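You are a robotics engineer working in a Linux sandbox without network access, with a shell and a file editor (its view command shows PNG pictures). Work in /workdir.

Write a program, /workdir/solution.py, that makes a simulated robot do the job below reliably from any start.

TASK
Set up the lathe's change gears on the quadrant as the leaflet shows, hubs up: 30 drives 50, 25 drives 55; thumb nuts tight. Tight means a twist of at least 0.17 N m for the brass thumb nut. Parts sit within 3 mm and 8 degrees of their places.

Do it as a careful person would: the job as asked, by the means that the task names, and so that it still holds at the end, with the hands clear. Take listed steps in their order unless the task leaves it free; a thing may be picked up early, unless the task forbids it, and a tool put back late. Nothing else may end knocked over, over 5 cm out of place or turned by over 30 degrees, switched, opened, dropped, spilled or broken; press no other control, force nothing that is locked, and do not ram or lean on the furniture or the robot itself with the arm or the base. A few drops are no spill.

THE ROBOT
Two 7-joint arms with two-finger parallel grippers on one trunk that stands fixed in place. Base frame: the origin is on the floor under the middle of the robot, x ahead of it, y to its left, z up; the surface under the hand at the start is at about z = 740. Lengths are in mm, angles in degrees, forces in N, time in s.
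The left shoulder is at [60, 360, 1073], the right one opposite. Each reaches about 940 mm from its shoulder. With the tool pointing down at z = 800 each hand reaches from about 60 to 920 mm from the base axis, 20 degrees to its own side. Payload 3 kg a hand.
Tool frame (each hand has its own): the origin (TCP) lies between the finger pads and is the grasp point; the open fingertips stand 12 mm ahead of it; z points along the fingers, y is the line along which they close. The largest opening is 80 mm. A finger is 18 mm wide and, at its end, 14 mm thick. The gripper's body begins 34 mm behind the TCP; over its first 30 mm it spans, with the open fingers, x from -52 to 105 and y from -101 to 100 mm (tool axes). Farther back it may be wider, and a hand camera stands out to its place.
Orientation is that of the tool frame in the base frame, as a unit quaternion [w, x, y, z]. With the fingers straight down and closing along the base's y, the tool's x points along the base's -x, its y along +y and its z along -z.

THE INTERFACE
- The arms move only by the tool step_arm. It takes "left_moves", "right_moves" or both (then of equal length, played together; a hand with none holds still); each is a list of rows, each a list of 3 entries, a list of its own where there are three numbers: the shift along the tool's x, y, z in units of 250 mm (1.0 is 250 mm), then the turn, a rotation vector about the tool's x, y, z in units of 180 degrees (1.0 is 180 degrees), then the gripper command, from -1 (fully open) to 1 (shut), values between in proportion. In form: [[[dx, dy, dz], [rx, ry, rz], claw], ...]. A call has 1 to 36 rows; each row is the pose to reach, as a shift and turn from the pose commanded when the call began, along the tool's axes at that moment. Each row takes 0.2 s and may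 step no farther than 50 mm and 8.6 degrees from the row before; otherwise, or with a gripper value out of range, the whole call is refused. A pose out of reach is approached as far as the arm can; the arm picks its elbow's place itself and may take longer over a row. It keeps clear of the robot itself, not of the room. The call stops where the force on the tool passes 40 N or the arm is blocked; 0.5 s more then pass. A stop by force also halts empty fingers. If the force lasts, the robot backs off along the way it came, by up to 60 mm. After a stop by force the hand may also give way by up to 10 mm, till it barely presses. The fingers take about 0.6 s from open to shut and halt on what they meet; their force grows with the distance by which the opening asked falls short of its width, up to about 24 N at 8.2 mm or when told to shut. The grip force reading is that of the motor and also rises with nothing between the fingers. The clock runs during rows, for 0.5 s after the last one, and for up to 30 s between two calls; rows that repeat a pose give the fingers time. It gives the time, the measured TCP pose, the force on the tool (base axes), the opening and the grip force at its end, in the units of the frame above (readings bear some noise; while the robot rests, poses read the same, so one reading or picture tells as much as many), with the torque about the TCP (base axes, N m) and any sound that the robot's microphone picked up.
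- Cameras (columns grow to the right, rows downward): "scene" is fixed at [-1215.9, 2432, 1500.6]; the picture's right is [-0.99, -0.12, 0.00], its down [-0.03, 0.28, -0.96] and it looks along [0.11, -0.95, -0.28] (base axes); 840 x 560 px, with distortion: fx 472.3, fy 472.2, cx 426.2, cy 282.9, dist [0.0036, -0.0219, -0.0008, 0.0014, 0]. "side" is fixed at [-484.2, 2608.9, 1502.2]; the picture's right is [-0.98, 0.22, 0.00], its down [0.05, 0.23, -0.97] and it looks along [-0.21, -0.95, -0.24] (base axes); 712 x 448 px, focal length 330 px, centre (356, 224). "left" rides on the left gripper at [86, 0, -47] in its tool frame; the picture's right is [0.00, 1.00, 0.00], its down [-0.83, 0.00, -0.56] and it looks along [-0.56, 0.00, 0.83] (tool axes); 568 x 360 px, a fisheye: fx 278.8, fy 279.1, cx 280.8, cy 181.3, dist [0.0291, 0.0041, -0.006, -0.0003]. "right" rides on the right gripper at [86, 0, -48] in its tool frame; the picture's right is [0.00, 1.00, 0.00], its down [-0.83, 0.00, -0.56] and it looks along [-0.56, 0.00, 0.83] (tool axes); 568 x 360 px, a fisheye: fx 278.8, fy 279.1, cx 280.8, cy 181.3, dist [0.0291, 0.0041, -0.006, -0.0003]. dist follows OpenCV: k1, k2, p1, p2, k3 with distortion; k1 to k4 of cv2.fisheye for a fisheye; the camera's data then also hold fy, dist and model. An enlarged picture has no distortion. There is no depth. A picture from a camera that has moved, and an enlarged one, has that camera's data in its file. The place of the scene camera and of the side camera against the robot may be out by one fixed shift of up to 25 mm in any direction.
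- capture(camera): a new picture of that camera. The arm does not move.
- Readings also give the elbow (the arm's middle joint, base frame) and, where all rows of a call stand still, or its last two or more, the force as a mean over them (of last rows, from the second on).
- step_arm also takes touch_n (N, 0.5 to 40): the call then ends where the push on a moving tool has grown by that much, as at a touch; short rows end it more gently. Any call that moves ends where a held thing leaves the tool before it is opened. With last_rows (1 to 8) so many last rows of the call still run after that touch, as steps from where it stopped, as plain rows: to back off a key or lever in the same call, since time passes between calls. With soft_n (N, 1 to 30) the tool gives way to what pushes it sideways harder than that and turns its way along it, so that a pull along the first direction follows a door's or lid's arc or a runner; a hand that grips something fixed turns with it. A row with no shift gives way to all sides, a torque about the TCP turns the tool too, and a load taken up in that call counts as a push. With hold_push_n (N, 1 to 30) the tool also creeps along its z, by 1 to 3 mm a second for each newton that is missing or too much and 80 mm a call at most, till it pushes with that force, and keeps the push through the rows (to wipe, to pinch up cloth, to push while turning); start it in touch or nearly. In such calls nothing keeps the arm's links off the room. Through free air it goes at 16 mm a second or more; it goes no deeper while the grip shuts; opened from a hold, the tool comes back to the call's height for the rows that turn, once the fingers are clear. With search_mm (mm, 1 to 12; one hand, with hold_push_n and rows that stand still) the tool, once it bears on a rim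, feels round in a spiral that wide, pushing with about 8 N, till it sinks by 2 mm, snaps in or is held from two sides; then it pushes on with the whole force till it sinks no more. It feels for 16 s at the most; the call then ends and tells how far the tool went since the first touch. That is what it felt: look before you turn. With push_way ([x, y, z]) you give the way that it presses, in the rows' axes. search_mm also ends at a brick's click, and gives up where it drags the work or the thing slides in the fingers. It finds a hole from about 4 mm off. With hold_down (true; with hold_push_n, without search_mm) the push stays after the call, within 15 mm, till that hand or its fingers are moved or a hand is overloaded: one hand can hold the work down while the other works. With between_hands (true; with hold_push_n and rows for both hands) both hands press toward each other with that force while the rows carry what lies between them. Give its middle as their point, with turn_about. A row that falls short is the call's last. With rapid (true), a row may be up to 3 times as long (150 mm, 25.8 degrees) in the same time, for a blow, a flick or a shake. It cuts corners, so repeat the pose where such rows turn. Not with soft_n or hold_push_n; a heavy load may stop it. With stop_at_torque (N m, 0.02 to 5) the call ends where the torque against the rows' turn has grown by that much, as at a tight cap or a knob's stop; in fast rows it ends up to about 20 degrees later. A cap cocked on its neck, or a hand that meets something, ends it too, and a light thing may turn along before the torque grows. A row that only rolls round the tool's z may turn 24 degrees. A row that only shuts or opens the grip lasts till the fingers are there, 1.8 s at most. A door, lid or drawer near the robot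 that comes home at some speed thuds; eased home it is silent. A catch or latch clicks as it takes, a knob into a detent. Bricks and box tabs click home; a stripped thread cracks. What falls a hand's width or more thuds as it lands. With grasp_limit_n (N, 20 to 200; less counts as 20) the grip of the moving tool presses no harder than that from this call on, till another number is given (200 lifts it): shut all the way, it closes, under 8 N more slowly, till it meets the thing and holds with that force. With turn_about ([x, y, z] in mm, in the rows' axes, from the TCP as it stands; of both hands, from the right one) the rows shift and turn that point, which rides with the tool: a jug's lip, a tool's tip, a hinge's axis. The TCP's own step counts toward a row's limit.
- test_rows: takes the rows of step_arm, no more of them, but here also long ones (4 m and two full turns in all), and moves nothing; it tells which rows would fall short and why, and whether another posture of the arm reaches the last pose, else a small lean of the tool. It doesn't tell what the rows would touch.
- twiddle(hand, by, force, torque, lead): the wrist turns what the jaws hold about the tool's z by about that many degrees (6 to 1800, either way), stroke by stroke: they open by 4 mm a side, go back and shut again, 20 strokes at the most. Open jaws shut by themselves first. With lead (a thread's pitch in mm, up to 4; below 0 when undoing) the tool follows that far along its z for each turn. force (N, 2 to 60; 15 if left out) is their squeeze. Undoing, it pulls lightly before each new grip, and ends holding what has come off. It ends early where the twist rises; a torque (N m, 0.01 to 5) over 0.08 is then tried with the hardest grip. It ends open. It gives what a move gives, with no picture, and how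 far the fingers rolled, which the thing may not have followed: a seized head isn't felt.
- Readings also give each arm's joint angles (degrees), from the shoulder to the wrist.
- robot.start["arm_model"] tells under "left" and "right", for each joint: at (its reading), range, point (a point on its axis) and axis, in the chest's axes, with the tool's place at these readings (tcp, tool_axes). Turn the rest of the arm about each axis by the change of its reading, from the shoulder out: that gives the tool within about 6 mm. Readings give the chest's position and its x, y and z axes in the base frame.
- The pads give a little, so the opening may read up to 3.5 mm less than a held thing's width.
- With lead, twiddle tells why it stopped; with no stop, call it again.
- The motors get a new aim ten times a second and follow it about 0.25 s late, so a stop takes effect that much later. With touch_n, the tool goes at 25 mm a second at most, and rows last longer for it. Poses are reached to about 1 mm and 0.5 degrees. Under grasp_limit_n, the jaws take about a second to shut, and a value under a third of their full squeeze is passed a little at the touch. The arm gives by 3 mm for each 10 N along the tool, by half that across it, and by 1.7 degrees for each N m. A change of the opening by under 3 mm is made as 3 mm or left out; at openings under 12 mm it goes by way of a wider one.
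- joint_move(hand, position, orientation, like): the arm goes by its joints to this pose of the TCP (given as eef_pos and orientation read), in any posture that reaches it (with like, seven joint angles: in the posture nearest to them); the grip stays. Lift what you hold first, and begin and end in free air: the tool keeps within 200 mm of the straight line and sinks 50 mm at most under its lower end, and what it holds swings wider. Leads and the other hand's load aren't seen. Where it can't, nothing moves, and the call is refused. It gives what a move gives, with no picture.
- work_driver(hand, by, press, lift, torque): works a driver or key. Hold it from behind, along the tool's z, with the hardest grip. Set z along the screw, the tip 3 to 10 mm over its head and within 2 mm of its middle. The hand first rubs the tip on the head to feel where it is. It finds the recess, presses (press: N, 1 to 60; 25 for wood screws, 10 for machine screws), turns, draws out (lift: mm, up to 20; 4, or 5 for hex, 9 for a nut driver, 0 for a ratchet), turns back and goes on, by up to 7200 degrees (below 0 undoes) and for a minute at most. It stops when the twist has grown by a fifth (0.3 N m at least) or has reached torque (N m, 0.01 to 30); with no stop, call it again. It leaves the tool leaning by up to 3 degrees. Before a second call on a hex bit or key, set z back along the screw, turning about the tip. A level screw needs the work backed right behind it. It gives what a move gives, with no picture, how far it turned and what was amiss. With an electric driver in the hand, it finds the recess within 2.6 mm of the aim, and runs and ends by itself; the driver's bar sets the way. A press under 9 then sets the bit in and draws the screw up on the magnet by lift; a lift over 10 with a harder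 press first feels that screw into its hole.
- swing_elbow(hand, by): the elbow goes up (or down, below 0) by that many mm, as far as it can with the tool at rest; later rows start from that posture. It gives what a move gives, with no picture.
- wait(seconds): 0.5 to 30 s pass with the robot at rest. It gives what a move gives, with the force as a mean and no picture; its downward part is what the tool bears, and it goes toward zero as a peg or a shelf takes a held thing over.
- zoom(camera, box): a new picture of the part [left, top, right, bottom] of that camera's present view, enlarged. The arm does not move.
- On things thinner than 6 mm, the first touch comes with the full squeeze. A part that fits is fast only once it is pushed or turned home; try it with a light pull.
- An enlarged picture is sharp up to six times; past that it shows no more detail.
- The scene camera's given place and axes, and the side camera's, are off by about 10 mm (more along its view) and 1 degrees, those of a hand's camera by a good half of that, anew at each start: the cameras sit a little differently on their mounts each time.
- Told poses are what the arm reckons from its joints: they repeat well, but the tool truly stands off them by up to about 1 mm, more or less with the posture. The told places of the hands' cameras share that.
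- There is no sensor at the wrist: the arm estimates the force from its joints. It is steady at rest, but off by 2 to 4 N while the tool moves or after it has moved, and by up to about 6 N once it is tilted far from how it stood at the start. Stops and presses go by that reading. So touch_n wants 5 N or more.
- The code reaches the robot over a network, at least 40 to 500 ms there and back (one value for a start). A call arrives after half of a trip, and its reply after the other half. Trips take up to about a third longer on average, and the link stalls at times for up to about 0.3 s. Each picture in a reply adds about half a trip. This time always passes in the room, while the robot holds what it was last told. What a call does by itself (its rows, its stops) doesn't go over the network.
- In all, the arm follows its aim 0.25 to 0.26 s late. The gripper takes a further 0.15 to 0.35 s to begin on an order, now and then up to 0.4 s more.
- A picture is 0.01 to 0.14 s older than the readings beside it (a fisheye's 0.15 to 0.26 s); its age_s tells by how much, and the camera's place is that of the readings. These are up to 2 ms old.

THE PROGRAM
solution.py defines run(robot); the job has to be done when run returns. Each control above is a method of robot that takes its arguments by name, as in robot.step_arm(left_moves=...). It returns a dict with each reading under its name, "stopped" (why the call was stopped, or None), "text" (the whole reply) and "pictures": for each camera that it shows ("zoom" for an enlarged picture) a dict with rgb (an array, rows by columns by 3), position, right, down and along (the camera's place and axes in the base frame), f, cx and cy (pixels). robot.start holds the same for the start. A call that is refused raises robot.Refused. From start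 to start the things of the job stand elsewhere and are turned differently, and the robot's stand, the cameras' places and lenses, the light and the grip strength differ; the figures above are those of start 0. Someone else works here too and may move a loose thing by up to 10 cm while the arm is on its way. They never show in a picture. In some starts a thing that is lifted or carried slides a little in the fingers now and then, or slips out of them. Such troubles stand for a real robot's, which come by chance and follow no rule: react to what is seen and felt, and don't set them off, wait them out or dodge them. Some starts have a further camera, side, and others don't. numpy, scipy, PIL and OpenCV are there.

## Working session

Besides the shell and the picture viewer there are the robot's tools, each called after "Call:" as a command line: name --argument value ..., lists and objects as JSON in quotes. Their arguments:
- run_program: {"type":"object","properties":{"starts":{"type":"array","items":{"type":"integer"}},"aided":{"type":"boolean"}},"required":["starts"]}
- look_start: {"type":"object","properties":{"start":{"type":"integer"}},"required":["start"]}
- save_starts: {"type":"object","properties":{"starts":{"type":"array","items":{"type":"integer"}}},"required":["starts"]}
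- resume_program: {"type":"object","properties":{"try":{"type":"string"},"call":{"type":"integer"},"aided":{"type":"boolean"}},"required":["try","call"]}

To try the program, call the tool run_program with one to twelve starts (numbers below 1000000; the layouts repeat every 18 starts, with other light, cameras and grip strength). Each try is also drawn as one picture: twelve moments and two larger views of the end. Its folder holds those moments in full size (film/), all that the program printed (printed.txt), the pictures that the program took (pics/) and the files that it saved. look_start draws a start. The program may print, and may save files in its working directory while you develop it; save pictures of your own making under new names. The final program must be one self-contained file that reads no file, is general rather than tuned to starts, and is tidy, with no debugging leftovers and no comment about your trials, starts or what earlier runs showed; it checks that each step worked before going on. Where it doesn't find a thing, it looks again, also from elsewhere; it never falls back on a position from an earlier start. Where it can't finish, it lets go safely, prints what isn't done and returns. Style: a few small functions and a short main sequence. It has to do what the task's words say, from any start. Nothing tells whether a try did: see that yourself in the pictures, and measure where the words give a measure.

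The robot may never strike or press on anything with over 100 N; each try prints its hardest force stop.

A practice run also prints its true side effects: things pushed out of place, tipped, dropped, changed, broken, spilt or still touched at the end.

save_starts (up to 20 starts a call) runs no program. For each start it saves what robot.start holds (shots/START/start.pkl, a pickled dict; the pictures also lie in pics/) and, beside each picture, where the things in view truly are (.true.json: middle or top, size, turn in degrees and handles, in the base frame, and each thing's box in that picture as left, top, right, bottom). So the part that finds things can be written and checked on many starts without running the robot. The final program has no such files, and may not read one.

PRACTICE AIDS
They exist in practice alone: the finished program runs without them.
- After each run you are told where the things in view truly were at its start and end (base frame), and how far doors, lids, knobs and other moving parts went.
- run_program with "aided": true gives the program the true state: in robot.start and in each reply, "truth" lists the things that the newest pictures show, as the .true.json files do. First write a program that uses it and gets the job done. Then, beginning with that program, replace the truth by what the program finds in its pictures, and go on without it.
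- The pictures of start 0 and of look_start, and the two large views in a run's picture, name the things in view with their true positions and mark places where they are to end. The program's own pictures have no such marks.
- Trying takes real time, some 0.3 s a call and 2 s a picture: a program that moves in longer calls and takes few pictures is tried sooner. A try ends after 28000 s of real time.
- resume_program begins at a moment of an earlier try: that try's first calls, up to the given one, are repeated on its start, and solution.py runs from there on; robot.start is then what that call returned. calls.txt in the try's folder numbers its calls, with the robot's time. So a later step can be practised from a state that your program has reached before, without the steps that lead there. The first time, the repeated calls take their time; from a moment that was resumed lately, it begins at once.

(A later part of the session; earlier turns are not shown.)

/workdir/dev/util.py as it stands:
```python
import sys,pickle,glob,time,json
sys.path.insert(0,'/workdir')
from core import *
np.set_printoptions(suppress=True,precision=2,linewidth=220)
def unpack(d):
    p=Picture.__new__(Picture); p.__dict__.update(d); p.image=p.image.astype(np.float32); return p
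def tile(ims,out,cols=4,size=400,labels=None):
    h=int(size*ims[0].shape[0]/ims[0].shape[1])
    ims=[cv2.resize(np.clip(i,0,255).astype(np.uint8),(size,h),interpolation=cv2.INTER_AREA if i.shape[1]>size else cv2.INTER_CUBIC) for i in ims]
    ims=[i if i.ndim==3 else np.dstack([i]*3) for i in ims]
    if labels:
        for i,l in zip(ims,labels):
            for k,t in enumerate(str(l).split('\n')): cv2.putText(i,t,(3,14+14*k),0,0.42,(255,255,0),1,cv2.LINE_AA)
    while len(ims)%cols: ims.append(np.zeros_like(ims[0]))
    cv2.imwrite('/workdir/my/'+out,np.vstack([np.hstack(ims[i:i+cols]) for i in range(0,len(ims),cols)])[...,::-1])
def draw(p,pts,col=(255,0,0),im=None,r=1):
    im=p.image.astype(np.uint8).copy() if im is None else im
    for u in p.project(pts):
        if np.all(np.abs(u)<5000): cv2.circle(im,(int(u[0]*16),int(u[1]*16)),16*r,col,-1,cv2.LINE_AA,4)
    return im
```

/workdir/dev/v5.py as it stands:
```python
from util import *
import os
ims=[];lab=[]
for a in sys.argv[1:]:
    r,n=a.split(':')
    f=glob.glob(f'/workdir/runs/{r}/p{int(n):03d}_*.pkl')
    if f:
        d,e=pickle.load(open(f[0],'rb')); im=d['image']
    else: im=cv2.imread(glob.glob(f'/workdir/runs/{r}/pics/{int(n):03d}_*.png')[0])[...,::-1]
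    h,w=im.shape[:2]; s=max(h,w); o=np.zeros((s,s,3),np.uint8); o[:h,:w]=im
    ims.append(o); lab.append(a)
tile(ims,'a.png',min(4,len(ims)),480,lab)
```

Call:
run_program --starts '[0,2,4,7,8,9]'

```text
start 0: the program ran to its end; ended at 1275 s after 356 calls; force stops 0; side effects: none; picture: runs/026_start0/film.png
truly, at the start (base frame, mm): twenty five tooth gear middle [733.0, -126.0, 757.0], turned -99.0 degrees; thirty tooth gear middle [792.0, 234.0, 757.0], turned -170.0 degrees; fifty tooth gear middle [828.0, 331.0, 757.0], turned 65.0 degrees; fifty five tooth gear middle [790.0, -195.0, 757.0], turned -90.0 degrees; bronze spacer middle [620.0, 348.0, 757.0], turned 19.0 degrees; bronze spacer middle [821.0, 137.0, 757.0], turned -170.0 degrees; black stud washer middle [635.0, 260.0, 759.0], turned -90.0 degrees; black stud washer middle [635.0, 200.0, 759.0], turned -90.0 degrees; black stud washer middle [635.0, 140.0, 759.0], turned -90.0 degrees; brass thumb nut middle [549.0, -104.0, 746.0], turned 71.0 degrees; brass thumb nut middle [592.0, -213.0, 755.0], turned 150.0 degrees; brass thumb nut middle [657.0, -138.0, 755.0], turned -105.0 degrees; gear quadrant middle [740.0, 55.0, 790.0], turned -90.0 degrees; forty tooth gear middle [695.0, -195.0, 757.0], turned -90.0 degrees; gear kit board middle [720.0, 55.0, 751.0], turned -90.0 degrees; yellow duster middle [728.0, 525.0, 766.0], its own corners [[703.0, 480.0, 741.0], [618.0, 539.0, 744.0], [763.0, 518.0, 810.0], [779.0, 438.0, 747.0]], 19% lying open
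truly, at the end (base frame, mm): twenty five tooth gear middle [754.0, 55.0, 806.0], turned -38.0 degrees; thirty tooth gear middle [733.0, 101.0, 789.0], turned -166.0 degrees; fifty tooth gear middle [754.0, 55.0, 789.0], turned 21.0 degrees; fifty five tooth gear middle [732.0, 10.0, 806.0], turned -93.0 degrees; bronze spacer middle [733.0, 101.0, 806.0], turned -159.0 degrees; black stud washer middle [732.0, 10.0, 817.0], turned -82.0 degrees; black stud washer middle [733.0, 101.0, 817.0], turned -83.0 degrees; black stud washer middle [754.0, 55.0, 817.0], turned -76.0 degrees; brass thumb nut middle [754.0, 55.0, 825.0], turned 102.0 degrees; brass thumb nut middle [732.0, 10.0, 825.0], turned -139.0 degrees; brass thumb nut middle [733.0, 101.0, 825.0], turned -70.0 degrees; forty tooth gear middle [695.0, -195.0, 757.0], turned -90.0 degrees; yellow duster middle [728.0, 525.0, 766.0], its own corners [[703.0, 480.0, 741.0], [618.0, 539.0, 744.0], [763.0, 518.0, 810.0], [779.0, 438.0, 747.0]], 19% lying open; gear quadrant middle [740.0, 55.0, 790.0], turned -90.0 degrees; gear kit board middle [720.0, 55.0, 751.0], turned -90.0 degrees; gear leaflet middle [977.0, 18.0, 873.0], turned -90.0 degrees
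d for [] {'hand': 'left', 'by': 1100, 'torque': 0.1, 'lead': 1.25} 86.0
[309 916s]    * twiddle left [754.3, 54.9, 836.8] [0.4, -0.5, 2.4] 36.0  [] {'hand': 'left', 'by': 60, 'torque': 0.27} 60.0
[319 977s] wring [753.4  55.1 834.4]
[320 983s]    * twiddle left [753.4, 55.1, 834.4] [0.3, 0.1, 1.6] 36.2  [] {'hand': 'left', 'by': 40, 'torque': 0.18} 40.0
[321 997s]    * twiddle left [753.7, 54.9, 834.1] [0.9, -0.2, 1.1] 37.0 the twist at the wrist rose to the torque asked for [] {'hand': 'left', 'by': 50, 'torque': 0.18} 18.0
[324 1003s]   fit thumb nut [753.75  54.99 831.22] ax [-0.01 -0.    1.  ] ph 0.0 0.83
[324 1003s] INSPECT middle thumb nut [-0.26 -0.3   0.79]
[324 1003s] == STEP thumb nut leadscrew
[326 1008s]   fit thumb nut [ 591.84 -212.63  761.44] ax [-0.    0.01  1.  ] ph -0.0 0.87
[329 1013s] feel 0.3 [ 591.83 -212.61  763.91] off [ 0.17  0.21 -0.21] F [0.6, -0.4, 2.1]
[331 1018s] picked left yaw -76 pitch 0 w 22.8 thumb nut [-0.18 -0.21  2.26] ax [ 0.01 -0.   -1.  ] ph 104.2
[332 1018s]   fit thumb nut [ 592.46 -212.49  863.57] ax [-0.01 -0.    1.  ] ph -0.1 0.95
[332 1018s] hold thumb nut [-0.4  -0.04  2.73] ax [ 0. -0. -1.] ph 104.2 w 22.8
[332 1018s] plan_place (0, np.float64(0.09261860993363352))
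[334 1022s] sight [-0.55 -0.01  0.09] -0.35
[335 1022s]   fit thumb nut [731.99   9.53 862.43] ax [0. 0. 1.] ph 75.8 0.9
[335 1022s] hold thumb nut [-0.3  -0.06  2.67] ax [ 0. -0. -1.] ph 104.2 w 22.8
[337 1026s] feel 2.7 [731.96   9.85 839.39] off [-0.06 -0.15  2.71] F [-0.5, 0.3, 4.3]
[338 1096s]    * twiddle left [732.0, 9.6, 838.0] [0.8, -0.5, 1.6] 35.8  [] {'hand': 'left', 'by': 1100, 'torque': 0.1, 'lead': 1.25} 1100.0
[339 1162s]    * twiddle left [732.2, 9.4, 835.7] [-0.1, -1.0, 2.2] 35.8  [] {'hand': 'left', 'by': 1100, 'torque': 0.1, 'lead': 1.25} 930.0
[340 1186s]    * twiddle left [732.0, 9.4, 834.8] [-0.4, -0.5, 2.5] 35.8 the twist at the wrist rose to the torque asked for [] {'hand': 'left', 'by': 1100, 'torque': 0.1, 'lead': 1.25} 86.0
[341 1194s]    * twiddle left [731.9, 9.6, 834.9] [0.2, -0.4, 0.9] 36.0  [] {'hand': 'left', 'by': 60, 'torque': 0.27} 60.0
[351 1254s] wring [733.1   8.8 834.5]
[352 1266s]    * twiddle left [733.2, 8.8, 834.5] [-1.2, 0.8, 1.5] 35.8 the twist at the wrist rose to the torque asked for [] {'hand': 'left', 'by': 40, 'torque': 0.18} 1.0
[355 1270s]   fit thumb nut [732.16   9.49 831.53] ax [-0.01 -0.    1.  ] ph -0.0 0.83
[355 1270s] INSPECT leadscrew thumb nut [-0.82 -0.26  1.1 ]
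[356 1275s] END cpu 67

start 2: the program ran to its end; ended at 1170 s after 320 calls; force stops 0; side effects: none; picture: runs/026_start2/film.png
truly, at the start (base frame, mm): twenty five tooth gear middle [690.0, -78.0, 757.0], turned -102.0 degrees; thirty tooth gear middle [684.0, 328.0, 757.0], turned -154.0 degrees; fifty tooth gear middle [767.0, 363.0, 757.0], turned -89.0 degrees; fifty five tooth gear middle [790.0, -195.0, 757.0], turned -90.0 degrees; bronze spacer middle [784.0, 261.0, 757.0], turned 13.0 degrees; bronze spacer middle [672.0, 267.0, 757.0], turned 175.0 degrees; black stud washer middle [635.0, 260.0, 759.0], turned -90.0 degrees; black stud washer middle [635.0, 200.0, 759.0], turned -90.0 degrees; black stud washer middle [635.0, 140.0, 759.0], turned -90.0 degrees; brass thumb nut middle [619.0, -153.0, 755.0], turned 178.0 degrees; brass thumb nut middle [506.0, -22.0, 746.0], turned -146.0 degrees; brass thumb nut middle [552.0, 116.0, 746.0], turned 122.0 degrees; forty tooth gear middle [695.0, -195.0, 757.0], turned -90.0 degrees; gear quadrant middle [740.0, 55.0, 790.0], turned -90.0 degrees; gear kit board middle [720.0, 55.0, 751.0], turned -90.0 degrees; yellow duster middle [728.0, 525.0, 766.0], its own corners [[703.0, 480.0, 741.0], [618.0, 539.0, 744.0], [763.0, 518.0, 810.0], [779.0, 438.0, 747.0]], 19% lying open
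truly, at the end (base frame, mm): twenty five tooth gear middle [754.0, 55.0, 806.0], turned -40.0 degrees; thirty tooth gear middle [733.0, 101.0, 789.0], turned -151.0 degrees; fifty tooth gear middle [754.0, 55.0, 789.0], turned -140.0 degrees; fifty five tooth gear middle [733.0, 10.0, 806.0], turned -92.0 degrees; bronze spacer middle [733.0, 101.0, 806.0], turned -177.0 degrees; black stud washer middle [732.0, 10.0, 817.0], turned -86.0 degrees; black stud washer middle [733.0, 101.0, 817.0], turned -78.0 degrees; black stud washer middle [753.0, 56.0, 817.0], turned -90.0 degrees; brass thumb nut middle [732.0, 10.0, 825.0], turned 164.0 degrees; brass thumb nut middle [733.0, 101.0, 825.0], turned -115.0 degrees; brass thumb nut middle [754.0, 55.0, 825.0], turned 140.0 degrees; forty tooth gear middle [695.0, -195.0, 757.0], turned -90.0 degrees; yellow duster middle [728.0, 525.0, 766.0], its own corners [[703.0, 480.0, 741.0], [618.0, 539.0, 744.0], [763.0, 518.0, 810.0], [779.0, 438.0, 747.0]], 19% lying open; gear quadrant middle [740.0, 55.0, 790.0], turned -91.0 degrees; gear kit board middle [720.0, 55.0, 751.0], turned -90.0 degrees
, 'lead': 1.25} 930.0
[273 815s]    * twiddle left [754.4, 55.3, 836.5] [-0.1, 2.6, 0.9] 35.8 the twist at the wrist rose to the torque asked for [] {'hand': 'left', 'by': 1100, 'torque': 0.1, 'lead': 1.25} 111.0
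[274 822s]    * twiddle left [753.5, 55.2, 836.6] [-1.1, 3.5, -1.7] 35.8  [] {'hand': 'left', 'by': 60, 'torque': 0.27} 60.0
[284 882s] wring [754.9  54.8 834. ]
[285 895s]    * twiddle left [754.4, 54.6, 834.3] [1.0, 2.3, -1.8] 36.8 the twist at the wrist rose to the torque asked for [] {'hand': 'left', 'by': 40, 'torque': 0.18} 21.0
[288 899s]   fit thumb nut [754.63  55.2  831.5 ] ax [-0.01 -0.    1.  ] ph 0.0 0.86
[288 899s] INSPECT middle thumb nut [ 0.5  -0.16  0.89]
[288 899s] == STEP thumb nut leadscrew
[291 907s]   fit thumb nut [ 618.58 -152.42  761.97] ax [-0.01 -0.01  1.  ] ph -0.0 0.88
[294 912s] feel 0.4 [ 618.57 -152.43  764.45] off [-0.37 -0.07  0.15] F [-1.9, -0.1, 2.3]
[296 916s] picked right yaw 20 pitch 0 w 23.0 thumb nut [-0.38 -0.05  2.63] ax [ 0. -0. -1.] ph -159.8
[297 916s]   fit thumb nut [ 617.74 -152.76  863.53] ax [0. 0. 1.] ph -0.1 0.93
[297 916s] hold thumb nut [0.32 0.16 2.87] ax [-0.  0. -1.] ph -159.8 w 23.0
[297 916s] plan_place (0, np.float64(-0.14100570110273042))
[299 920s] sight [-0.07 -0.36  0.23] -0.29
[300 920s]   fit thumb nut [732.87  10.24 863.26] ax [0. 0. 1.] ph -19.9 0.88
[300 920s] hold thumb nut [0.23 0.14 2.94] ax [-0.  0. -1.] ph -159.8 w 23.0
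[302 924s] feel 3.2 [732.48   9.71 840.02] off [0.72 0.09 3.08] F [-2.7, -0.8, 7.6]
[303 991s]    * twiddle right [732.6, 9.3, 840.6] [-3.2, 0.2, -0.4] 35.8  [] {'hand': 'right', 'by': 1100, 'torque': 0.1, 'lead': 1.25} 980.0
[304 1057s]    * twiddle right [732.6, 9.8, 837.6] [-1.5, -0.3, 0.5] 35.8  [] {'hand': 'right', 'by': 1100, 'torque': 0.1, 'lead': 1.25} 900.0
[305 1091s]    * twiddle right [732.6, 10.2, 836.9] [-2.9, -0.4, 0.5] 35.8 the twist at the wrist rose to the torque asked for [] {'hand': 'right', 'by': 1100, 'torque': 0.1, 'lead': 1.25} 261.0
[306 1098s]    * twiddle right [732.8, 9.9, 836.8] [-2.2, 1.1, 0.8] 35.8  [] {'hand': 'right', 'by': 60, 'torque': 0.27} 60.0
[315 1151s] wring [732.2   9.8 834. ]
[316 1162s]    * twiddle right [732.2, 9.8, 834.0] [-1.8, 1.5, 1.3] 35.8 the twist at the wrist rose to the torque asked for [] {'hand': 'right', 'by': 40, 'torque': 0.18} 1.0
[319 1166s]   fit thumb nut [732.31  10.32 831.71] ax [-0.02 -0.    1.  ] ph 0.0 0.85
[319 1166s] INSPECT leadscrew thumb nut [-0.04  0.2   1.06]
[320 1170s] END cpu 60

start 4: the program ran to its end; ended at 1237 s after 320 calls; force stops 0; side effects: none; picture: runs/026_start4/film.png
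truly, at the start (base frame, mm): twenty five tooth gear middle [678.0, -185.0, 757.0], turned 112.0 degrees; thirty tooth gear middle [568.0, 239.0, 757.0], turned -167.0 degrees; fifty tooth gear middle [740.0, 205.0, 757.0], turned -90.0 degrees; fifty five tooth gear middle [740.0, -318.0, 757.0], turned 139.0 degrees; bronze spacer middle [543.0, 104.0, 757.0], turned 10.0 degrees; bronze spacer middle [785.0, 33.0, 757.0], turned 84.0 degrees; black stud washer middle [585.0, 160.0, 759.0], turned -90.0 degrees; black stud washer middle [585.0, 100.0, 759.0], turned -90.0 degrees; black stud washer middle [585.0, 40.0, 759.0], turned -90.0 degrees; brass thumb nut middle [426.0, -166.0, 746.0], turned -113.0 degrees; brass thumb nut middle [565.0, -140.0, 755.0], turned 61.0 degrees; brass thumb nut middle [537.0, -223.0, 755.0], turned -160.0 degrees; forty tooth gear middle [645.0, -295.0, 757.0], turned -90.0 degrees; gear quadrant middle [690.0, -45.0, 790.0], turned -90.0 degrees; gear kit board middle [670.0, -45.0, 751.0], turned -90.0 degrees; yellow duster middle [678.0, 425.0, 766.0], its own corners [[654.0, 379.0, 741.0], [568.0, 439.0, 744.0], [713.0, 418.0, 810.0], [729.0, 338.0, 747.0]], 19% lying open
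truly, at the end (base frame, mm): twenty five tooth gear middle [703.0, -45.0, 806.0], turned 71.0 degrees; thirty tooth gear middle [683.0, 1.0, 789.0], turned -159.0 degrees; fifty tooth gear middle [704.0, -45.0, 789.0], turned -128.0 degrees; fifty five tooth gear middle [682.0, -90.0, 806.0], turned 146.0 degrees; bronze spacer middle [682.0, -90.0, 789.0], turned 38.0 degrees; bronze spacer middle [683.0, 1.0, 806.0], turned 105.0 degrees; black stud washer middle [703.0, -45.0, 817.0], turned -141.0 degrees; black stud washer middle [681.0, -90.0, 817.0], turned -132.0 degrees; black stud washer middle [682.0, 0.0, 817.0], turned -58.0 degrees; brass thumb nut middle [683.0, 1.0, 825.0], turned -149.0 degrees; brass thumb nut middle [704.0, -45.0, 825.0], turned 32.0 degrees; brass thumb nut middle [682.0, -90.0, 825.0], turned -109.0 degrees; forty tooth gear middle [645.0, -295.0, 757.0], turned -90.0 degrees; yellow duster middle [678.0, 425.0, 766.0], its own corners [[654.0, 379.0, 741.0], [568.0, 439.0, 744.0], [713.0, 418.0, 810.0], [729.0, 338.0, 747.0]], 19% lying open; gear quadrant middle [690.0, -45.0, 790.0], turned -91.0 degrees; gear kit board middle [670.0, -45.0, 751.0], turned -90.0 degrees
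5} 900.0
[273 879s]    * twiddle right [704.3, -44.9, 835.3] [0.6, -0.5, 1.8] 35.8 the twist at the wrist rose to the torque asked for [] {'hand': 'right', 'by': 1100, 'torque': 0.1, 'lead': 1.25} 261.0
[274 888s]    * twiddle right [704.2, -45.2, 834.9] [-0.5, -1.0, 2.7] 35.8  [] {'hand': 'right', 'by': 60, 'torque': 0.27} 60.0
[283 942s] wring [703.6 -44.8 834.5]
[284 955s]    * twiddle right [703.8, -44.9, 834.5] [-0.5, 0.3, 4.3] 36.7 the twist at the wrist rose to the torque asked for [] {'hand': 'right', 'by': 40, 'torque': 0.18} 11.0
[287 959s]   fit thumb nut [703.73 -44.96 831.15] ax [-0.  0.  1.] ph 0.0 0.85
[287 959s] INSPECT middle thumb nut [ 0.12 -0.12  0.8 ]
[287 959s] == STEP thumb nut leadscrew
[290 969s]   fit thumb nut [ 536.58 -222.69  761.49] ax [0. 0. 1.] ph -0.0 0.8
[293 975s] feel 0.4 [ 536.58 -222.67  763.94] off [-0.28 -0.03 -0.24] F [0.7, -0.2, 0.4]
[295 979s] picked left yaw -60 pitch 0 w 22.7 thumb nut [-0.12  0.26  2.21] ax [ 0. -0. -1.] ph 119.6
[296 979s]   fit thumb nut [ 536.28 -223.53  863.85] ax [-0.  0.  1.] ph -0.0 0.89
[296 979s] hold thumb nut [-0.52  0.03  2.35] ax [ 0.01 -0.   -1.  ] ph 119.6 w 22.7
[296 979s] plan_place (0, np.float64(0.654784877729684))
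[298 983s] sight [-0.22  0.02  0.09] -0.33
[299 983s]   fit thumb nut [682.06 -89.47 862.96] ax [-0.01 -0.    1.  ] ph 60.6 0.89
[299 983s] hold thumb nut [-0.36  0.04  2.24] ax [ 0.01 -0.01 -1.  ] ph 119.6 w 22.7
[301 988s] feel 2.7 [681.51 -90.4  839.15] off [0.09 0.   2.65] F [-1.2, 1.0, 6.3]
[302 1052s]    * twiddle left [681.7, -90.6, 837.8] [1.3, 0.5, -0.9] 35.8  [] {'hand': 'left', 'by': 1100, 'torque': 0.1, 'lead': 1.25} 1100.0
[303 1121s]    * twiddle left [682.1, -90.5, 835.2] [0.0, 0.0, 0.0] 35.8  [] {'hand': 'left', 'by': 1100, 'torque': 0.1, 'lead': 1.25} 940.0
[304 1145s]    * twiddle left [681.9, -90.8, 834.5] [0.5, -0.1, -0.5] 35.8 the twist at the wrist rose to the torque asked for [] {'hand': 'left', 'by': 1100, 'torque': 0.1, 'lead': 1.25} 111.0
[305 1153s]    * twiddle left [681.4, -90.7, 834.6] [0.3, 0.3, -0.9] 35.8  [] {'hand': 'left', 'by': 60, 'torque': 0.27} 60.0
[315 1214s] wring [682.6 -91.  834.1]
[316 1227s]    * twiddle left [682.3, -91.1, 834.2] [1.4, 0.6, -0.6] 35.8 the twist at the wrist rose to the torque asked for [] {'hand': 'left', 'by': 40, 'torque': 0.18} 2.0
[319 1231s]   fit thumb nut [681.94 -90.47 831.62] ax [-0.01 -0.    1.  ] ph -0.0 0.84
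[319 1231s] INSPECT leadscrew thumb nut [-0.25 -0.08  0.99]
[320 1236s] END cpu 61

start 7: the program ran to its end; ended at 1322 s after 317 calls; force stops 0; side effects: none; picture: runs/026_start7/film.png
truly, at the start (base frame, mm): twenty five tooth gear middle [614.0, -105.0, 757.0], turned 58.0 degrees; thirty tooth gear middle [781.0, 198.0, 757.0], turned 80.0 degrees; fifty tooth gear middle [743.0, 354.0, 757.0], turned 113.0 degrees; fifty five tooth gear middle [752.0, -175.0, 757.0], turned -156.0 degrees; bronze spacer middle [719.0, 221.0, 757.0], turned 124.0 degrees; bronze spacer middle [596.0, 364.0, 757.0], turned 23.0 degrees; black stud washer middle [585.0, 260.0, 759.0], turned -90.0 degrees; black stud washer middle [585.0, 200.0, 759.0], turned -90.0 degrees; black stud washer middle [585.0, 140.0, 759.0], turned -90.0 degrees; brass thumb nut middle [568.0, 55.0, 755.0], turned -74.0 degrees; brass thumb nut middle [567.0, -195.0, 755.0], turned -30.0 degrees; brass thumb nut middle [541.0, -128.0, 755.0], turned -172.0 degrees; forty tooth gear middle [645.0, -195.0, 757.0], turned -90.0 degrees; gear quadrant middle [690.0, 55.0, 790.0], turned -90.0 degrees; gear kit board middle [670.0, 55.0, 751.0], turned -90.0 degrees; yellow duster middle [678.0, 525.0, 766.0], its own corners [[653.0, 480.0, 741.0], [568.0, 539.0, 744.0], [713.0, 518.0, 810.0], [729.0, 438.0, 747.0]], 19% lying open
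truly, at the end (base frame, mm): twenty five tooth gear middle [704.0, 55.0, 806.0], turned 98.0 degrees; thirty tooth gear middle [683.0, 100.0, 789.0], turned 88.0 degrees; fifty tooth gear middle [704.0, 55.0, 789.0], turned 62.0 degrees; fifty five tooth gear middle [682.0, 9.0, 806.0], turned -160.0 degrees; bronze spacer middle [682.0, 10.0, 789.0], turned 135.0 degrees; bronze spacer middle [683.0, 100.0, 806.0], turned 17.0 degrees; black stud washer middle [682.0, 9.0, 817.0], turned -84.0 degrees; black stud washer middle [704.0, 55.0, 817.0], turned -81.0 degrees; black stud washer middle [683.0, 100.0, 817.0], turned -141.0 degrees; brass thumb nut middle [704.0, 55.0, 825.0], turned -54.0 degrees; brass thumb nut middle [683.0, 100.0, 825.0], turned -58.0 degrees; brass thumb nut middle [682.0, 9.0, 825.0], turned -92.0 degrees; forty tooth gear middle [645.0, -195.0, 757.0], turned -90.0 degrees; yellow duster middle [678.0, 525.0, 766.0], its own corners [[653.0, 480.0, 741.0], [568.0, 539.0, 744.0], [713.0, 518.0, 810.0], [729.0, 438.0, 747.0]], 19% lying open; gear quadrant middle [690.0, 55.0, 790.0], turned -91.0 degrees
0.0
[270 938s]    * twiddle left [703.5, 54.1, 842.1] [1.4, -1.8, -0.8] 35.5 the twist at the wrist rose to the torque asked for [] {'hand': 'left', 'by': 1100, 'torque': 0.1, 'lead': 1.25} 262.0
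[271 947s]    * twiddle left [703.4, 54.6, 842.4] [0.8, -1.1, -0.5] 35.5  [] {'hand': 'left', 'by': 60, 'torque': 0.27} 60.0
[281 1010s] wring [704.2  54.7 834.7]
[282 1023s]    * twiddle left [704.2, 54.8, 834.9] [2.2, -1.2, -0.6] 36.9 the twist at the wrist rose to the torque asked for [] {'hand': 'left', 'by': 40, 'torque': 0.18} 2.0
[285 1028s]   fit thumb nut [704.22  54.35 832.33] ax [-0.  0.  1.] ph 0.0 0.84
[285 1028s] INSPECT middle thumb nut [ 0.29 -0.33  1.36]
[285 1028s] == STEP thumb nut leadscrew
[287 1034s]   fit thumb nut [ 540.7  -128.09  762.02] ax [-0.    0.01  1.  ] ph 0.0 0.87
[290 1041s] feel 0.4 [ 540.7  -128.07  764.49] off [-0.3   0.07 -0.19] F [1.6, -0.9, -0.4]
[292 1046s] picked left yaw -88 pitch 0 w 23.0 thumb nut [-0.09  0.29  2.28] ax [ 0.  0. -1.] ph 91.8
[293 1046s]   fit thumb nut [ 541.66 -128.31  863.96] ax [-0.01 -0.    1.  ] ph 0.0 0.95
[293 1046s] hold thumb nut [-0.01 -0.05  2.14] ax [-0.   -0.01 -1.  ] ph 91.8 w 23.0
[293 1046s] plan_place (0, np.float64(-0.1869987020663962))
[295 1051s] sight [ 1.18 -0.22 -0.1 ] -0.38
[296 1051s]   fit thumb nut [681.37  10.18 863.51] ax [ 0.01 -0.01  1.  ] ph 88.1 0.92
[296 1051s] hold thumb nut [-0.07 -0.03  2.19] ax [-0. -0. -1.] ph 91.8 w 23.0
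[298 1057s] feel 2.9 [682.74   9.46 839.26] off [ 0.06 -0.26  2.84] F [-1.4, 0.6, 4.8]
[299 1120s]    * twiddle left [682.8, 8.8, 841.2] [-0.1, -1.1, -1.2] 36.9  [] {'hand': 'left', 'by': 1100, 'torque': 0.1, 'lead': 1.25} 960.0
[300 1188s]    * twiddle left [682.9, 8.5, 840.4] [0.2, -0.6, -0.1] 36.6  [] {'hand': 'left', 'by': 1100, 'torque': 0.1, 'lead': 1.25} 900.0
[301 1225s]    * twiddle left [682.5, 8.8, 840.7] [0.0, -1.1, -0.6] 35.5 the twist at the wrist rose to the torque asked for [] {'hand': 'left', 'by': 1100, 'torque': 0.1, 'lead': 1.25} 301.0
[302 1234s]    * twiddle left [682.4, 8.9, 841.1] [0.1, 0.3, -1.1] 35.5  [] {'hand': 'left', 'by': 60, 'torque': 0.27} 60.0
[312 1298s] wring [682.3   9.3 835. ]
[313 1311s]    * twiddle left [682.0, 9.6, 835.1] [0.4, -2.3, -0.6] 36.9 the twist at the wrist rose to the torque asked for [] {'hand': 'left', 'by': 40, 'torque': 0.18} 2.0
[316 1316s]   fit thumb nut [682.31   9.09 832.47] ax [-0.  0.  1.] ph 0.0 0.85
[316 1316s] INSPECT leadscrew thumb nut [ 0.39 -0.56  1.5 ]
[317 1322s] END cpu 62

start 8: the program ran to its end; ended at 1238 s after 317 calls; force stops 1, the hardest at 40 N; side effects: none; picture: runs/026_start8/film.png
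truly, at the start (base frame, mm): twenty five tooth gear middle [777.0, -125.0, 757.0], turned 101.0 degrees; thirty tooth gear middle [739.0, 266.0, 757.0], turned -165.0 degrees; fifty tooth gear middle [720.0, 358.0, 757.0], turned 103.0 degrees; fifty five tooth gear middle [769.0, -253.0, 757.0], turned 167.0 degrees; bronze spacer middle [781.0, 105.0, 757.0], turned 77.0 degrees; bronze spacer middle [634.0, 359.0, 757.0], turned 103.0 degrees; black stud washer middle [585.0, 260.0, 759.0], turned -90.0 degrees; black stud washer middle [585.0, 200.0, 759.0], turned -90.0 degrees; black stud washer middle [585.0, 140.0, 759.0], turned -90.0 degrees; brass thumb nut middle [542.0, 112.0, 755.0], turned 119.0 degrees; brass thumb nut middle [506.0, -70.0, 746.0], turned -43.0 degrees; brass thumb nut middle [543.0, 56.0, 755.0], turned 40.0 degrees; forty tooth gear middle [645.0, -195.0, 757.0], turned -90.0 degrees; gear quadrant middle [690.0, 55.0, 790.0], turned -90.0 degrees; gear kit board middle [670.0, 55.0, 751.0], turned -90.0 degrees
truly, at the end (base frame, mm): twenty five tooth gear middle [704.0, 55.0, 806.0], turned 79.0 degrees; thirty tooth gear middle [683.0, 101.0, 789.0], turned -158.0 degrees; fifty tooth gear middle [704.0, 55.0, 789.0], turned 52.0 degrees; fifty five tooth gear middle [682.0, 10.0, 806.0], turned 170.0 degrees; black stud washer middle [682.0, 9.0, 817.0], turned -79.0 degrees; brass thumb nut middle [704.0, 55.0, 825.0], turned -167.0 degrees; brass thumb nut middle [683.0, 101.0, 825.0], turned -69.0 degrees; brass thumb nut middle [682.0, 9.0, 825.0], turned -53.0 degrees; forty tooth gear middle [645.0, -195.0, 757.0], turned -90.0 degrees; yellow duster middle [678.0, 525.0, 766.0], its own corners [[653.0,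 480.0, 741.0], [568.0, 539.0, 744.0], [713.0, 518.0, 810.0], [729.0, 438.0, 747.0]], 19% lying open; gear leaflet middle [928.0, 18.0, 873.0], turned -90.0 degrees; gear quadrant middle [690.0, 55.0, 790.0], turned -90.0 degrees
limit at 40 N (the readings are from after the stop); the [] {'hand': 'left', 'by': 1100, 'torque': 0.1, 'lead': 1.25} 540.0
Trying again: the thumb nut does not run down the middle stud.
[279 942s]   id [ 628. -192.  760.] None
[280 942s]   id [586. 189. 760.] None
[281 942s]   id [586.  247.5 760. ] washer [585.14 255.81 764.1 ] ax [-0.55 -0.59  0.59] ph -15.5
[282 942s]   id [694.  27. 760.] None
[283 942s]   id [583.  139.5 760. ] None
[285 953s]   fit thumb nut [704.34  54.51 832.01] ax [0.01 0.   1.  ] ph 0.0 0.84
[285 953s] INSPECT middle thumb nut [ 0.34 -0.5   1.54]
Not sure: the nut on the middle stud is down, but its twist was not felt.
[285 953s] == STEP thumb nut leadscrew
[288 963s]   fit thumb nut [543.35  56.94 760.77] ax [ 0.   -0.02  1.  ] ph 0.0 0.79
[291 969s] feel 0.8 [543.36  56.89 763.36] off [ 0.34 -0.69 -0.06] F [-2.5, -0.5, -0.6]
[293 973s] picked right yaw 92 pitch 0 w 23.0 thumb nut [-0.75  0.34  2.53] ax [ 0.02 -0.01 -1.  ] ph -88.1
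[294 973s]   fit thumb nut [543.36  56.64 863.29] ax [0.01 0.   1.  ] ph 0.0 0.89
[294 973s] hold thumb nut [-0.42 -0.28  2.21] ax [-0.01 -0.01 -1.  ] ph -88.1 w 23.0
[294 973s] plan_place (4, np.float64(-0.2954310857030636))
[296 978s] sight [-0.3  -0.3  -0.11] -0.22
[297 978s]   fit thumb nut [683.09  10.39 863.14] ax [ 0.   -0.01  1.  ] ph -87.6 0.92
[297 978s] hold thumb nut [-0.36 -0.24  2.16] ax [-0.01 -0.01 -1.  ] ph -88.1 w 23.0
[299 983s] feel 2.7 [682.21   9.87 838.85] off [-0.21 -0.17  2.65] F [-4.1, -2.9, 3.8]
[300 1053s]    * twiddle right [682.6, 9.5, 838.6] [-2.1, -0.4, -1.0] 35.8  [] {'hand': 'right', 'by': 1100, 'torque': 0.1, 'lead': 1.25} 990.0
[301 1121s]    * twiddle right [682.9, 10.1, 835.9] [-1.2, -0.5, -0.3] 35.8  [] {'hand': 'right', 'by': 1100, 'torque': 0.1, 'lead': 1.25} 900.0
[302 1156s]    * twiddle right [682.3, 9.0, 834.1] [-1.2, -0.8, 0.0] 35.8 the twist at the wrist rose to the torque asked for [] {'hand': 'right', 'by': 1100, 'torque': 0.1, 'lead': 1.25} 261.0
[303 1164s]    * twiddle right [682.8, 9.5, 834.2] [-1.3, -0.2, -1.0] 35.8  [] {'hand': 'right', 'by': 60, 'torque': 0.27} 60.0
[312 1218s] wring [682.9  10.4 834.6]
[313 1230s]    * twiddle right [683.3, 9.1, 834.5] [-0.6, -1.6, 0.3] 37.0 the twist at the wrist rose to the torque asked for [] {'hand': 'right', 'by': 40, 'torque': 0.18} 2.0
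[316 1234s]   fit thumb nut [682.93   9.82 831.31] ax [-0.01 -0.    1.  ] ph -0.0 0.88
[316 1234s] INSPECT leadscrew thumb nut [-0.01 -0.13  0.71]
[317 1238s] END cpu 67

start 9: the program ran to its end; ended at 1156 s after 305 calls; force stops 0; side effects: none; picture: runs/026_start9/film.png
truly, at the start (base frame, mm): twenty five tooth gear middle [781.0, 7.0, 757.0], turned -7.0 degrees; thirty tooth gear middle [605.0, 364.0, 757.0], turned -66.0 degrees; fifty tooth gear middle [758.0, 257.0, 757.0], turned -40.0 degrees; fifty five tooth gear middle [757.0, -188.0, 757.0], turned -58.0 degrees; bronze spacer middle [639.0, 241.0, 757.0], turned -124.0 degrees; bronze spacer middle [631.0, 194.0, 757.0], turned -42.0 degrees; black stud washer middle [585.0, 260.0, 759.0], turned -90.0 degrees; black stud washer middle [585.0, 200.0, 759.0], turned -90.0 degrees; black stud washer middle [585.0, 140.0, 759.0], turned -90.0 degrees; brass thumb nut middle [496.0, 38.0, 746.0], turned 90.0 degrees; brass thumb nut middle [500.0, -63.0, 746.0], turned 129.0 degrees; brass thumb nut middle [591.0, 97.0, 755.0], turned -77.0 degrees; forty tooth gear middle [645.0, -195.0, 757.0], turned -90.0 degrees; yellow duster middle [678.0, 525.0, 766.0], its own corners [[653.0, 480.0, 741.0], [568.0, 539.0, 744.0], [713.0, 518.0, 810.0], [729.0, 438.0, 747.0]], 19% lying open; gear quadrant middle [690.0, 55.0, 790.0], turned -90.0 degrees; gear kit board middle [670.0, 55.0, 751.0], turned -90.0 degrees
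truly, at the end (base frame, mm): twenty five tooth gear middle [704.0, 55.0, 806.0], turned 10.0 degrees; thirty tooth gear middle [683.0, 101.0, 789.0], turned -66.0 degrees; fifty tooth gear middle [704.0, 55.0, 789.0], turned -83.0 degrees; fifty five tooth gear middle [682.0, 10.0, 806.0], turned -66.0 degrees; bronze spacer middle [683.0, 101.0, 806.0], turned -112.0 degrees; bronze spacer middle [682.0, 9.0, 789.0], turned 7.0 degrees; black stud washer middle [704.0, 55.0, 817.0], turned -83.0 degrees; black stud washer middle [683.0, 101.0, 817.0], turned -79.0 degrees; black stud washer middle [682.0, 10.0, 817.0], turned -56.0 degrees; brass thumb nut middle [683.0, 101.0, 825.0], turned 122.0 degrees; brass thumb nut middle [682.0, 10.0, 825.0], turned 92.0 degrees; brass thumb nut middle [704.0, 55.0, 825.0], turned -52.0 degrees; forty tooth gear middle [645.0, -195.0, 757.0], turned -90.0 degrees; yellow duster middle [678.0, 525.0, 766.0], its own corners [[653.0, 480.0, 741.0], [568.0, 539.0, 744.0], [713.0, 518.0, 810.0], [729.0, 438.0, 747.0]], 19% lying open; gear leaflet middle [928.0, 35.0, 873.0], turned -88.0 degrees; gear quadrant middle [690.0, 55.0, 790.0], turned -90.0 degrees
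y': 1100, 'torque': 0.1, 'lead': 1.25} 900.0
[258 793s]    * twiddle left [703.6, 54.3, 838.5] [0.8, 0.5, -2.5] 35.5 the twist at the wrist rose to the torque asked for [] {'hand': 'left', 'by': 1100, 'torque': 0.1, 'lead': 1.25} 261.0
[259 801s]    * twiddle left [703.9, 54.6, 838.7] [0.1, 1.2, 0.3] 35.5  [] {'hand': 'left', 'by': 60, 'torque': 0.27} 60.0
[269 861s] wring [704.   54.3 835.4]
[270 873s]    * twiddle left [704.0, 54.3, 835.3] [0.3, 2.2, -1.7] 35.8 the twist at the wrist rose to the torque asked for [] {'hand': 'left', 'by': 40, 'torque': 0.18} 2.0
[273 877s]   fit thumb nut [703.97  55.06 832.71] ax [-0. -0.  1.] ph -0.0 0.82
[273 877s] INSPECT middle thumb nut [-0.02  0.21  1.18]
[273 877s] == STEP thumb nut leadscrew
[276 885s]   fit thumb nut [499.98 -63.51 753.2 ] ax [0. 0. 1.] ph 0.0 0.87
[279 891s] feel 0.9 [499.99 -63.51 755.63] off [-0.29  0.81  0.27] F [0.4, -0.1, 1.8]
[281 895s] picked right yaw 32 pitch 0 w 23.0 thumb nut [ 0.18 -0.84  2.71] ax [ 0. -0. -1.] ph -147.9
[282 895s]   fit thumb nut [498.91 -63.13 863.35] ax [-0.  0.  1.] ph 0.0 0.91
[282 895s] hold thumb nut [0.29 0.26 2.85] ax [ 0.  0. -1.] ph -147.9 w 23.0
[282 895s] plan_place (0, np.float64(0.07818448658383687))
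[284 898s] sight [ 0.33 -0.09  0.19] -0.23
[285 898s]   fit thumb nut [683.28  10.05 863.49] ax [-0.  0.  1.] ph -32.2 0.88
[285 898s] hold thumb nut [0.12 0.25 3.01] ax [ 0.  0. -1.] ph -147.8 w 23.0
[287 902s] feel 2.6 [682.66   9.67 840.29] off [-0.36 -0.27  2.51] F [-1.7, -0.6, 5.4]
[288 972s]    * twiddle right [682.6, 9.6, 839.7] [-0.2, 0.8, 2.1] 35.8  [] {'hand': 'right', 'by': 1100, 'torque': 0.1, 'lead': 1.25} 990.0
[289 1039s]    * twiddle right [682.6, 9.6, 837.9] [0.0, -1.4, 0.4] 35.8  [] {'hand': 'right', 'by': 1100, 'torque': 0.1, 'lead': 1.25} 900.0
[290 1075s]    * twiddle right [682.3, 9.6, 836.2] [-0.8, -0.5, 1.0] 35.8 the twist at the wrist rose to the torque asked for [] {'hand': 'right', 'by': 1100, 'torque': 0.1, 'lead': 1.25} 261.0
[291 1083s]    * twiddle right [682.0, 9.7, 836.1] [0.7, 0.4, 2.0] 35.8  [] {'hand': 'right', 'by': 60, 'torque': 0.27} 60.0
[300 1136s] wring [682.8   9.5 834.7]
[301 1148s]    * twiddle right [683.2, 8.6, 834.8] [-1.7, -2.1, 2.0] 36.8 the twist at the wrist rose to the torque asked for [] {'hand': 'right', 'by': 40, 'torque': 0.18} 11.0
[304 1152s]   fit thumb nut [682.34  10.02 831.99] ax [-0.01  0.    1.  ] ph 0.0 0.83
[304 1152s] INSPECT leadscrew thumb nut [ 0.02 -0.01  1.09]
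[305 1156s] END cpu 55
```

```bash
cd /workdir && python3 sum.py 026; grep -B12 -A3 "does not run down" runs/026_start8/printed.txt | cut -c1-330
```

```text
## runs/026_start0 L0
  ! 134 25 tooth gear middle -> Trying again: the 25 tooth gear needs a better hold.
  ! 155 25 tooth gear middle -> Trying again: the 25 tooth gear is not to be seen in the hand.
  ! 202 washer spindle -> Trying again: the washer is no longer where it lay.
  END 356 1275s END cpu 67
  picks l-8 l0 l-4 l-12/-3 r20 l-40 l-40 r12 l-16 l-19 l-8 l-40 l-36 l-76
  rise 0.82 1. 0.63 0.47 0.74 0.42 0.98 0.9 0.9 1.32 0.79 1.1
  twist .1-1100 .1-930 .1+86 .27-60 W .18+22 | .1-1100 .1-930 .1+86 .27-60 W .18-40 .18+18 | .1-1100 .1-930 .1+86 .27-60 W .18+1 |
## runs/026_start2 L2
  * 184 * step_arm left [635.7, 139.8, 862.3] [0.6, 1.9, -2.9] 0.0 stopped in row 7 (left hand): the held thing left the tool; the commanded pose is now the  []
  ! 184 washer middle -> Trying again: the washer is not between the fingers.
  END 320 1170s END cpu 60
  picks l-4 l-8 l-4 l-8 l-60 r12 l-16 l-20 l-8 l-40 l-24 r20
  rise 0.53 0.87 0.3 0.23 0.66 1.04 0.75 0.67 0.92 1.34 0.89 1.06
  twist .1-1100 .1-930 .1+125 .27-60 W .18+2 | .1-1100 .1-930 .1+111 .27-60 W .18+21 | .1-980 .1-900 .1+261 .27-60 W .18+1 |
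## runs/026_start4 L4
  ! 112 spacer spindle -> Trying again: the spacer is not between the fingers.
  END 320 1236s END cpu 61
  picks l-12 l-28 l-12 l-16 r40 r4 l-32 r44 r40 r28 r20 l-60
  rise 0.59 0.63 0.82 0.78 0.7 0.25 0.74 1.05 0.86 1.34 0.8 0.99
  twist .1-990 .1-900 .1+261 .27-60 W .18+12 | .1-990 .1-900 .1+261 .27-60 W .18+11 | .1-1100 .1-940 .1+111 .27-60 W .18+2 |
## runs/026_start7 L7
  ! 108 spacer spindle -> Trying again: the spacer is no longer where it lay.
  END 317 1322s END cpu 62
  picks l-12 l-12 l0 l0 l-40 r16 r44 l-16 l-12 r20 l-28 l-88
  rise 0.71 0.6 0.89 0.68 0.53 0.34 1.38 1.07 1.02 1. 1.36 1.5
  twist .1-970 .1-900 .1+261 .27-60 W .18+11 | .1-960 .1-900 .1+262 .27-60 W .18+2 | .1-960 .1-900 .1+301 .27-60 W .18+2 |
  sight [('65', [-0.86, 0.02, -0.21, -0.01]), ('82', [1.01, 0.01, -0.05, -0.01]), ('215', [0.87, 0.17, -0.12, 0.05]), ('295', [1.18, -0.22, -0.1, -0.38])]
## runs/026_start8 L8
  * 248 * step_arm right [541.7, 113.2, 843.7] [-1.3, 0.6, -1.0] 0.0 stopped in row 6 (right hand): the held thing left the tool; the commanded pose is now the []
  ! 248 thumb nut middle -> Trying again: the thumb nut is not between the fingers.
  * 275 * twiddle left [704.0, 55.0, 837.9] [0.3, 2.4, -0.2] 22.5 the force on the tool passed its limit at 40 N (the readings are from after the stop); the [] {'hand': 'left', 'by': 1100, 'torque': 0.1, 'lead': 1.25} 540.0
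  ! 275 thumb nut middle -> Trying again: the thumb nut does not run down the middle stud.
  ! 285 thumb nut middle -> Not sure: the nut on the middle stud is down, but its twist was not felt.
  END 317 1238s END cpu 67
  picks l-8 l0 l0 l-20 r20 r8 r44 l-16 l-12 r20 l-16 r92
  rise 0.76 0.21 0.52 1.04 0.28 0.2 0.94 0.8 1.08 1.11 1.54 0.71
  twist .1-970 .1-900 .1+260 .27-60 W .18+22 | .1-1100 .1-940 .1-900 .1-540 | .1-990 .1-900 .1+261 .27-60 W .18+2 |
## runs/026_start9 L9
  END 305 1156s END cpu 55
  picks l0 l-48 l-8 l-12 r28/-6 r12 l-16 l-12 l-36 l-36 l-28 r32
  rise 1.03 0.72 0.85 0.69 0.48 0.82 0.94 0.68 0.88 1.33 1.18 1.09
  twist .1-960 .1-900 .1+301 .27-60 W .18+12 | .1-960 .1-900 .1+261 .27-60 W .18+2 | .1-990 .1-900 .1+261 .27-60 W .18+11 |
[265 702s] picked left yaw -16 pitch 0 w 22.7 thumb nut [-0.23 -0.14  2.93] ax [-0. -0. -1.] ph 164.1
[266 702s]   fit thumb nut [505.54 110.27 862.25] ax [-0.   -0.01  1.  ] ph 0.0 0.94
[266 702s] hold thumb nut [-1.05 -0.25  3.55] ax [-0.   -0.01 -1.  ] ph 164.1 w 22.7
[266 702s] plan_place (0, np.float64(-0.04557731513349833))
[268 706s] sight [ 0.42 -0.06  0.27] -0.2
[269 706s]   fit thumb nut [704.47  54.57 861.94] ax [-0.   -0.01  1.  ] ph 15.8 0.92
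[269 706s] hold thumb nut [-1.07 -0.25  3.57] ax [-0.   -0.01 -1.  ] ph 164.1 w 22.7
[271 710s] feel 1.0 [703.26  55.04 840.5 ] off [-0.46  0.36 -0.8 ] F [0.7, 2.1, 1.3]
[272 773s]    * twiddle left [703.6, 55.0, 837.8] [0.8, 0.4, -0.5] 35.7  [] {'hand': 'left', 'by': 1100, 'torque': 0.1, 'lead': 1.25} 1100.0
[273 833s]    * twiddle left [702.9, 54.9, 838.5] [1.1, 1.2, 0.9] 35.6  [] {'hand': 'left', 'by': 1100, 'torque': 0.1, 'lead': 1.25} 940.0
[274 893s]    * twiddle left [703.0, 54.6, 838.0] [0.1, 1.7, 0.4] 35.6  [] {'hand': 'left', 'by': 1100, 'torque': 0.1, 'lead': 1.25} 900.0
[275 937s]    * twiddle left [704.0, 55.0, 837.9] [0.3, 2.4, -0.2] 22.5 the force on the tool passed its limit at 40 N (the readings are from after the stop); the [] {'hand': 'left', 'by': 1100, 'torque': 0.1, 'lead': 1.25} 540.0
Trying again: the thumb nut does not run down the middle stud.
[279 942s]   id [ 628. -192.  760.] None
[280 942s]   id [586. 189. 760.] None
[281 942s]   id [586.  247.5 760. ] washer [585.14 255.81 764.1 ] ax [-0.55 -0.59  0.59] ph -15.5
```

```bash
cd /workdir && sed -n '/^\[248/,/^\[265/p' runs/026_start8/printed.txt | cut -c1-150; grep -E "fit thumb" runs/026_start8/printed.txt | cut -c1-20 | tr '\n' ' '; cd dev; python3 v5.py 026_start8:260 026_start8:266 026_start8:285 026_start0:155 026_start8:288 026_start8:294 026_start8:316 026_start0:202
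```

```text
[248 667s]    * step_arm right [541.7, 113.2, 843.7] [-1.3, 0.6, -1.0] 0.0 stopped in row 6 (right hand): the held thing left the tool; the commanded 
Trying again: the thumb nut is not between the fingers.
[252 673s]   id [504.7 110.7 760. ] thumb nut [505.28 111.28 756.49] ax [0.11 0.02 0.99] ph -0.1
[253 673s]   id [579.7 250.2 760. ] None
[255 680s]   fit None 0.0
[257 683s]   fit None 0.0
[257 683s] INSPECT middle thumb nut None
[260 691s]   fit thumb nut [505.08 110.72 752.87] ax [-0.   -0.01  1.  ] ph 0.0 0.86
[263 697s] feel 0.5 [505.08 110.7  755.33] off [-0.18  0.2   0.47] F [-0.4, 0.5, 1.1]
[265 702s] picked left yaw -16 pitch 0 w 22.7 thumb nut [-0.23 -0.14  2.93] ax [-0. -0. -1.] ph 164.1
[213 378s]   fit thu [219 389s]   fit thu [222 393s]   fit thu [241 653s]   fit thu [243 658s]   fit thu [260 691s]   fit thu [266 702s]   fit thu [269 706s]   fit thu [285 953s]   fit thu [288 963s]   fit thu [294 973s]   fit thu [297 978s]   fit thu [316 1234s]   fit th 
```

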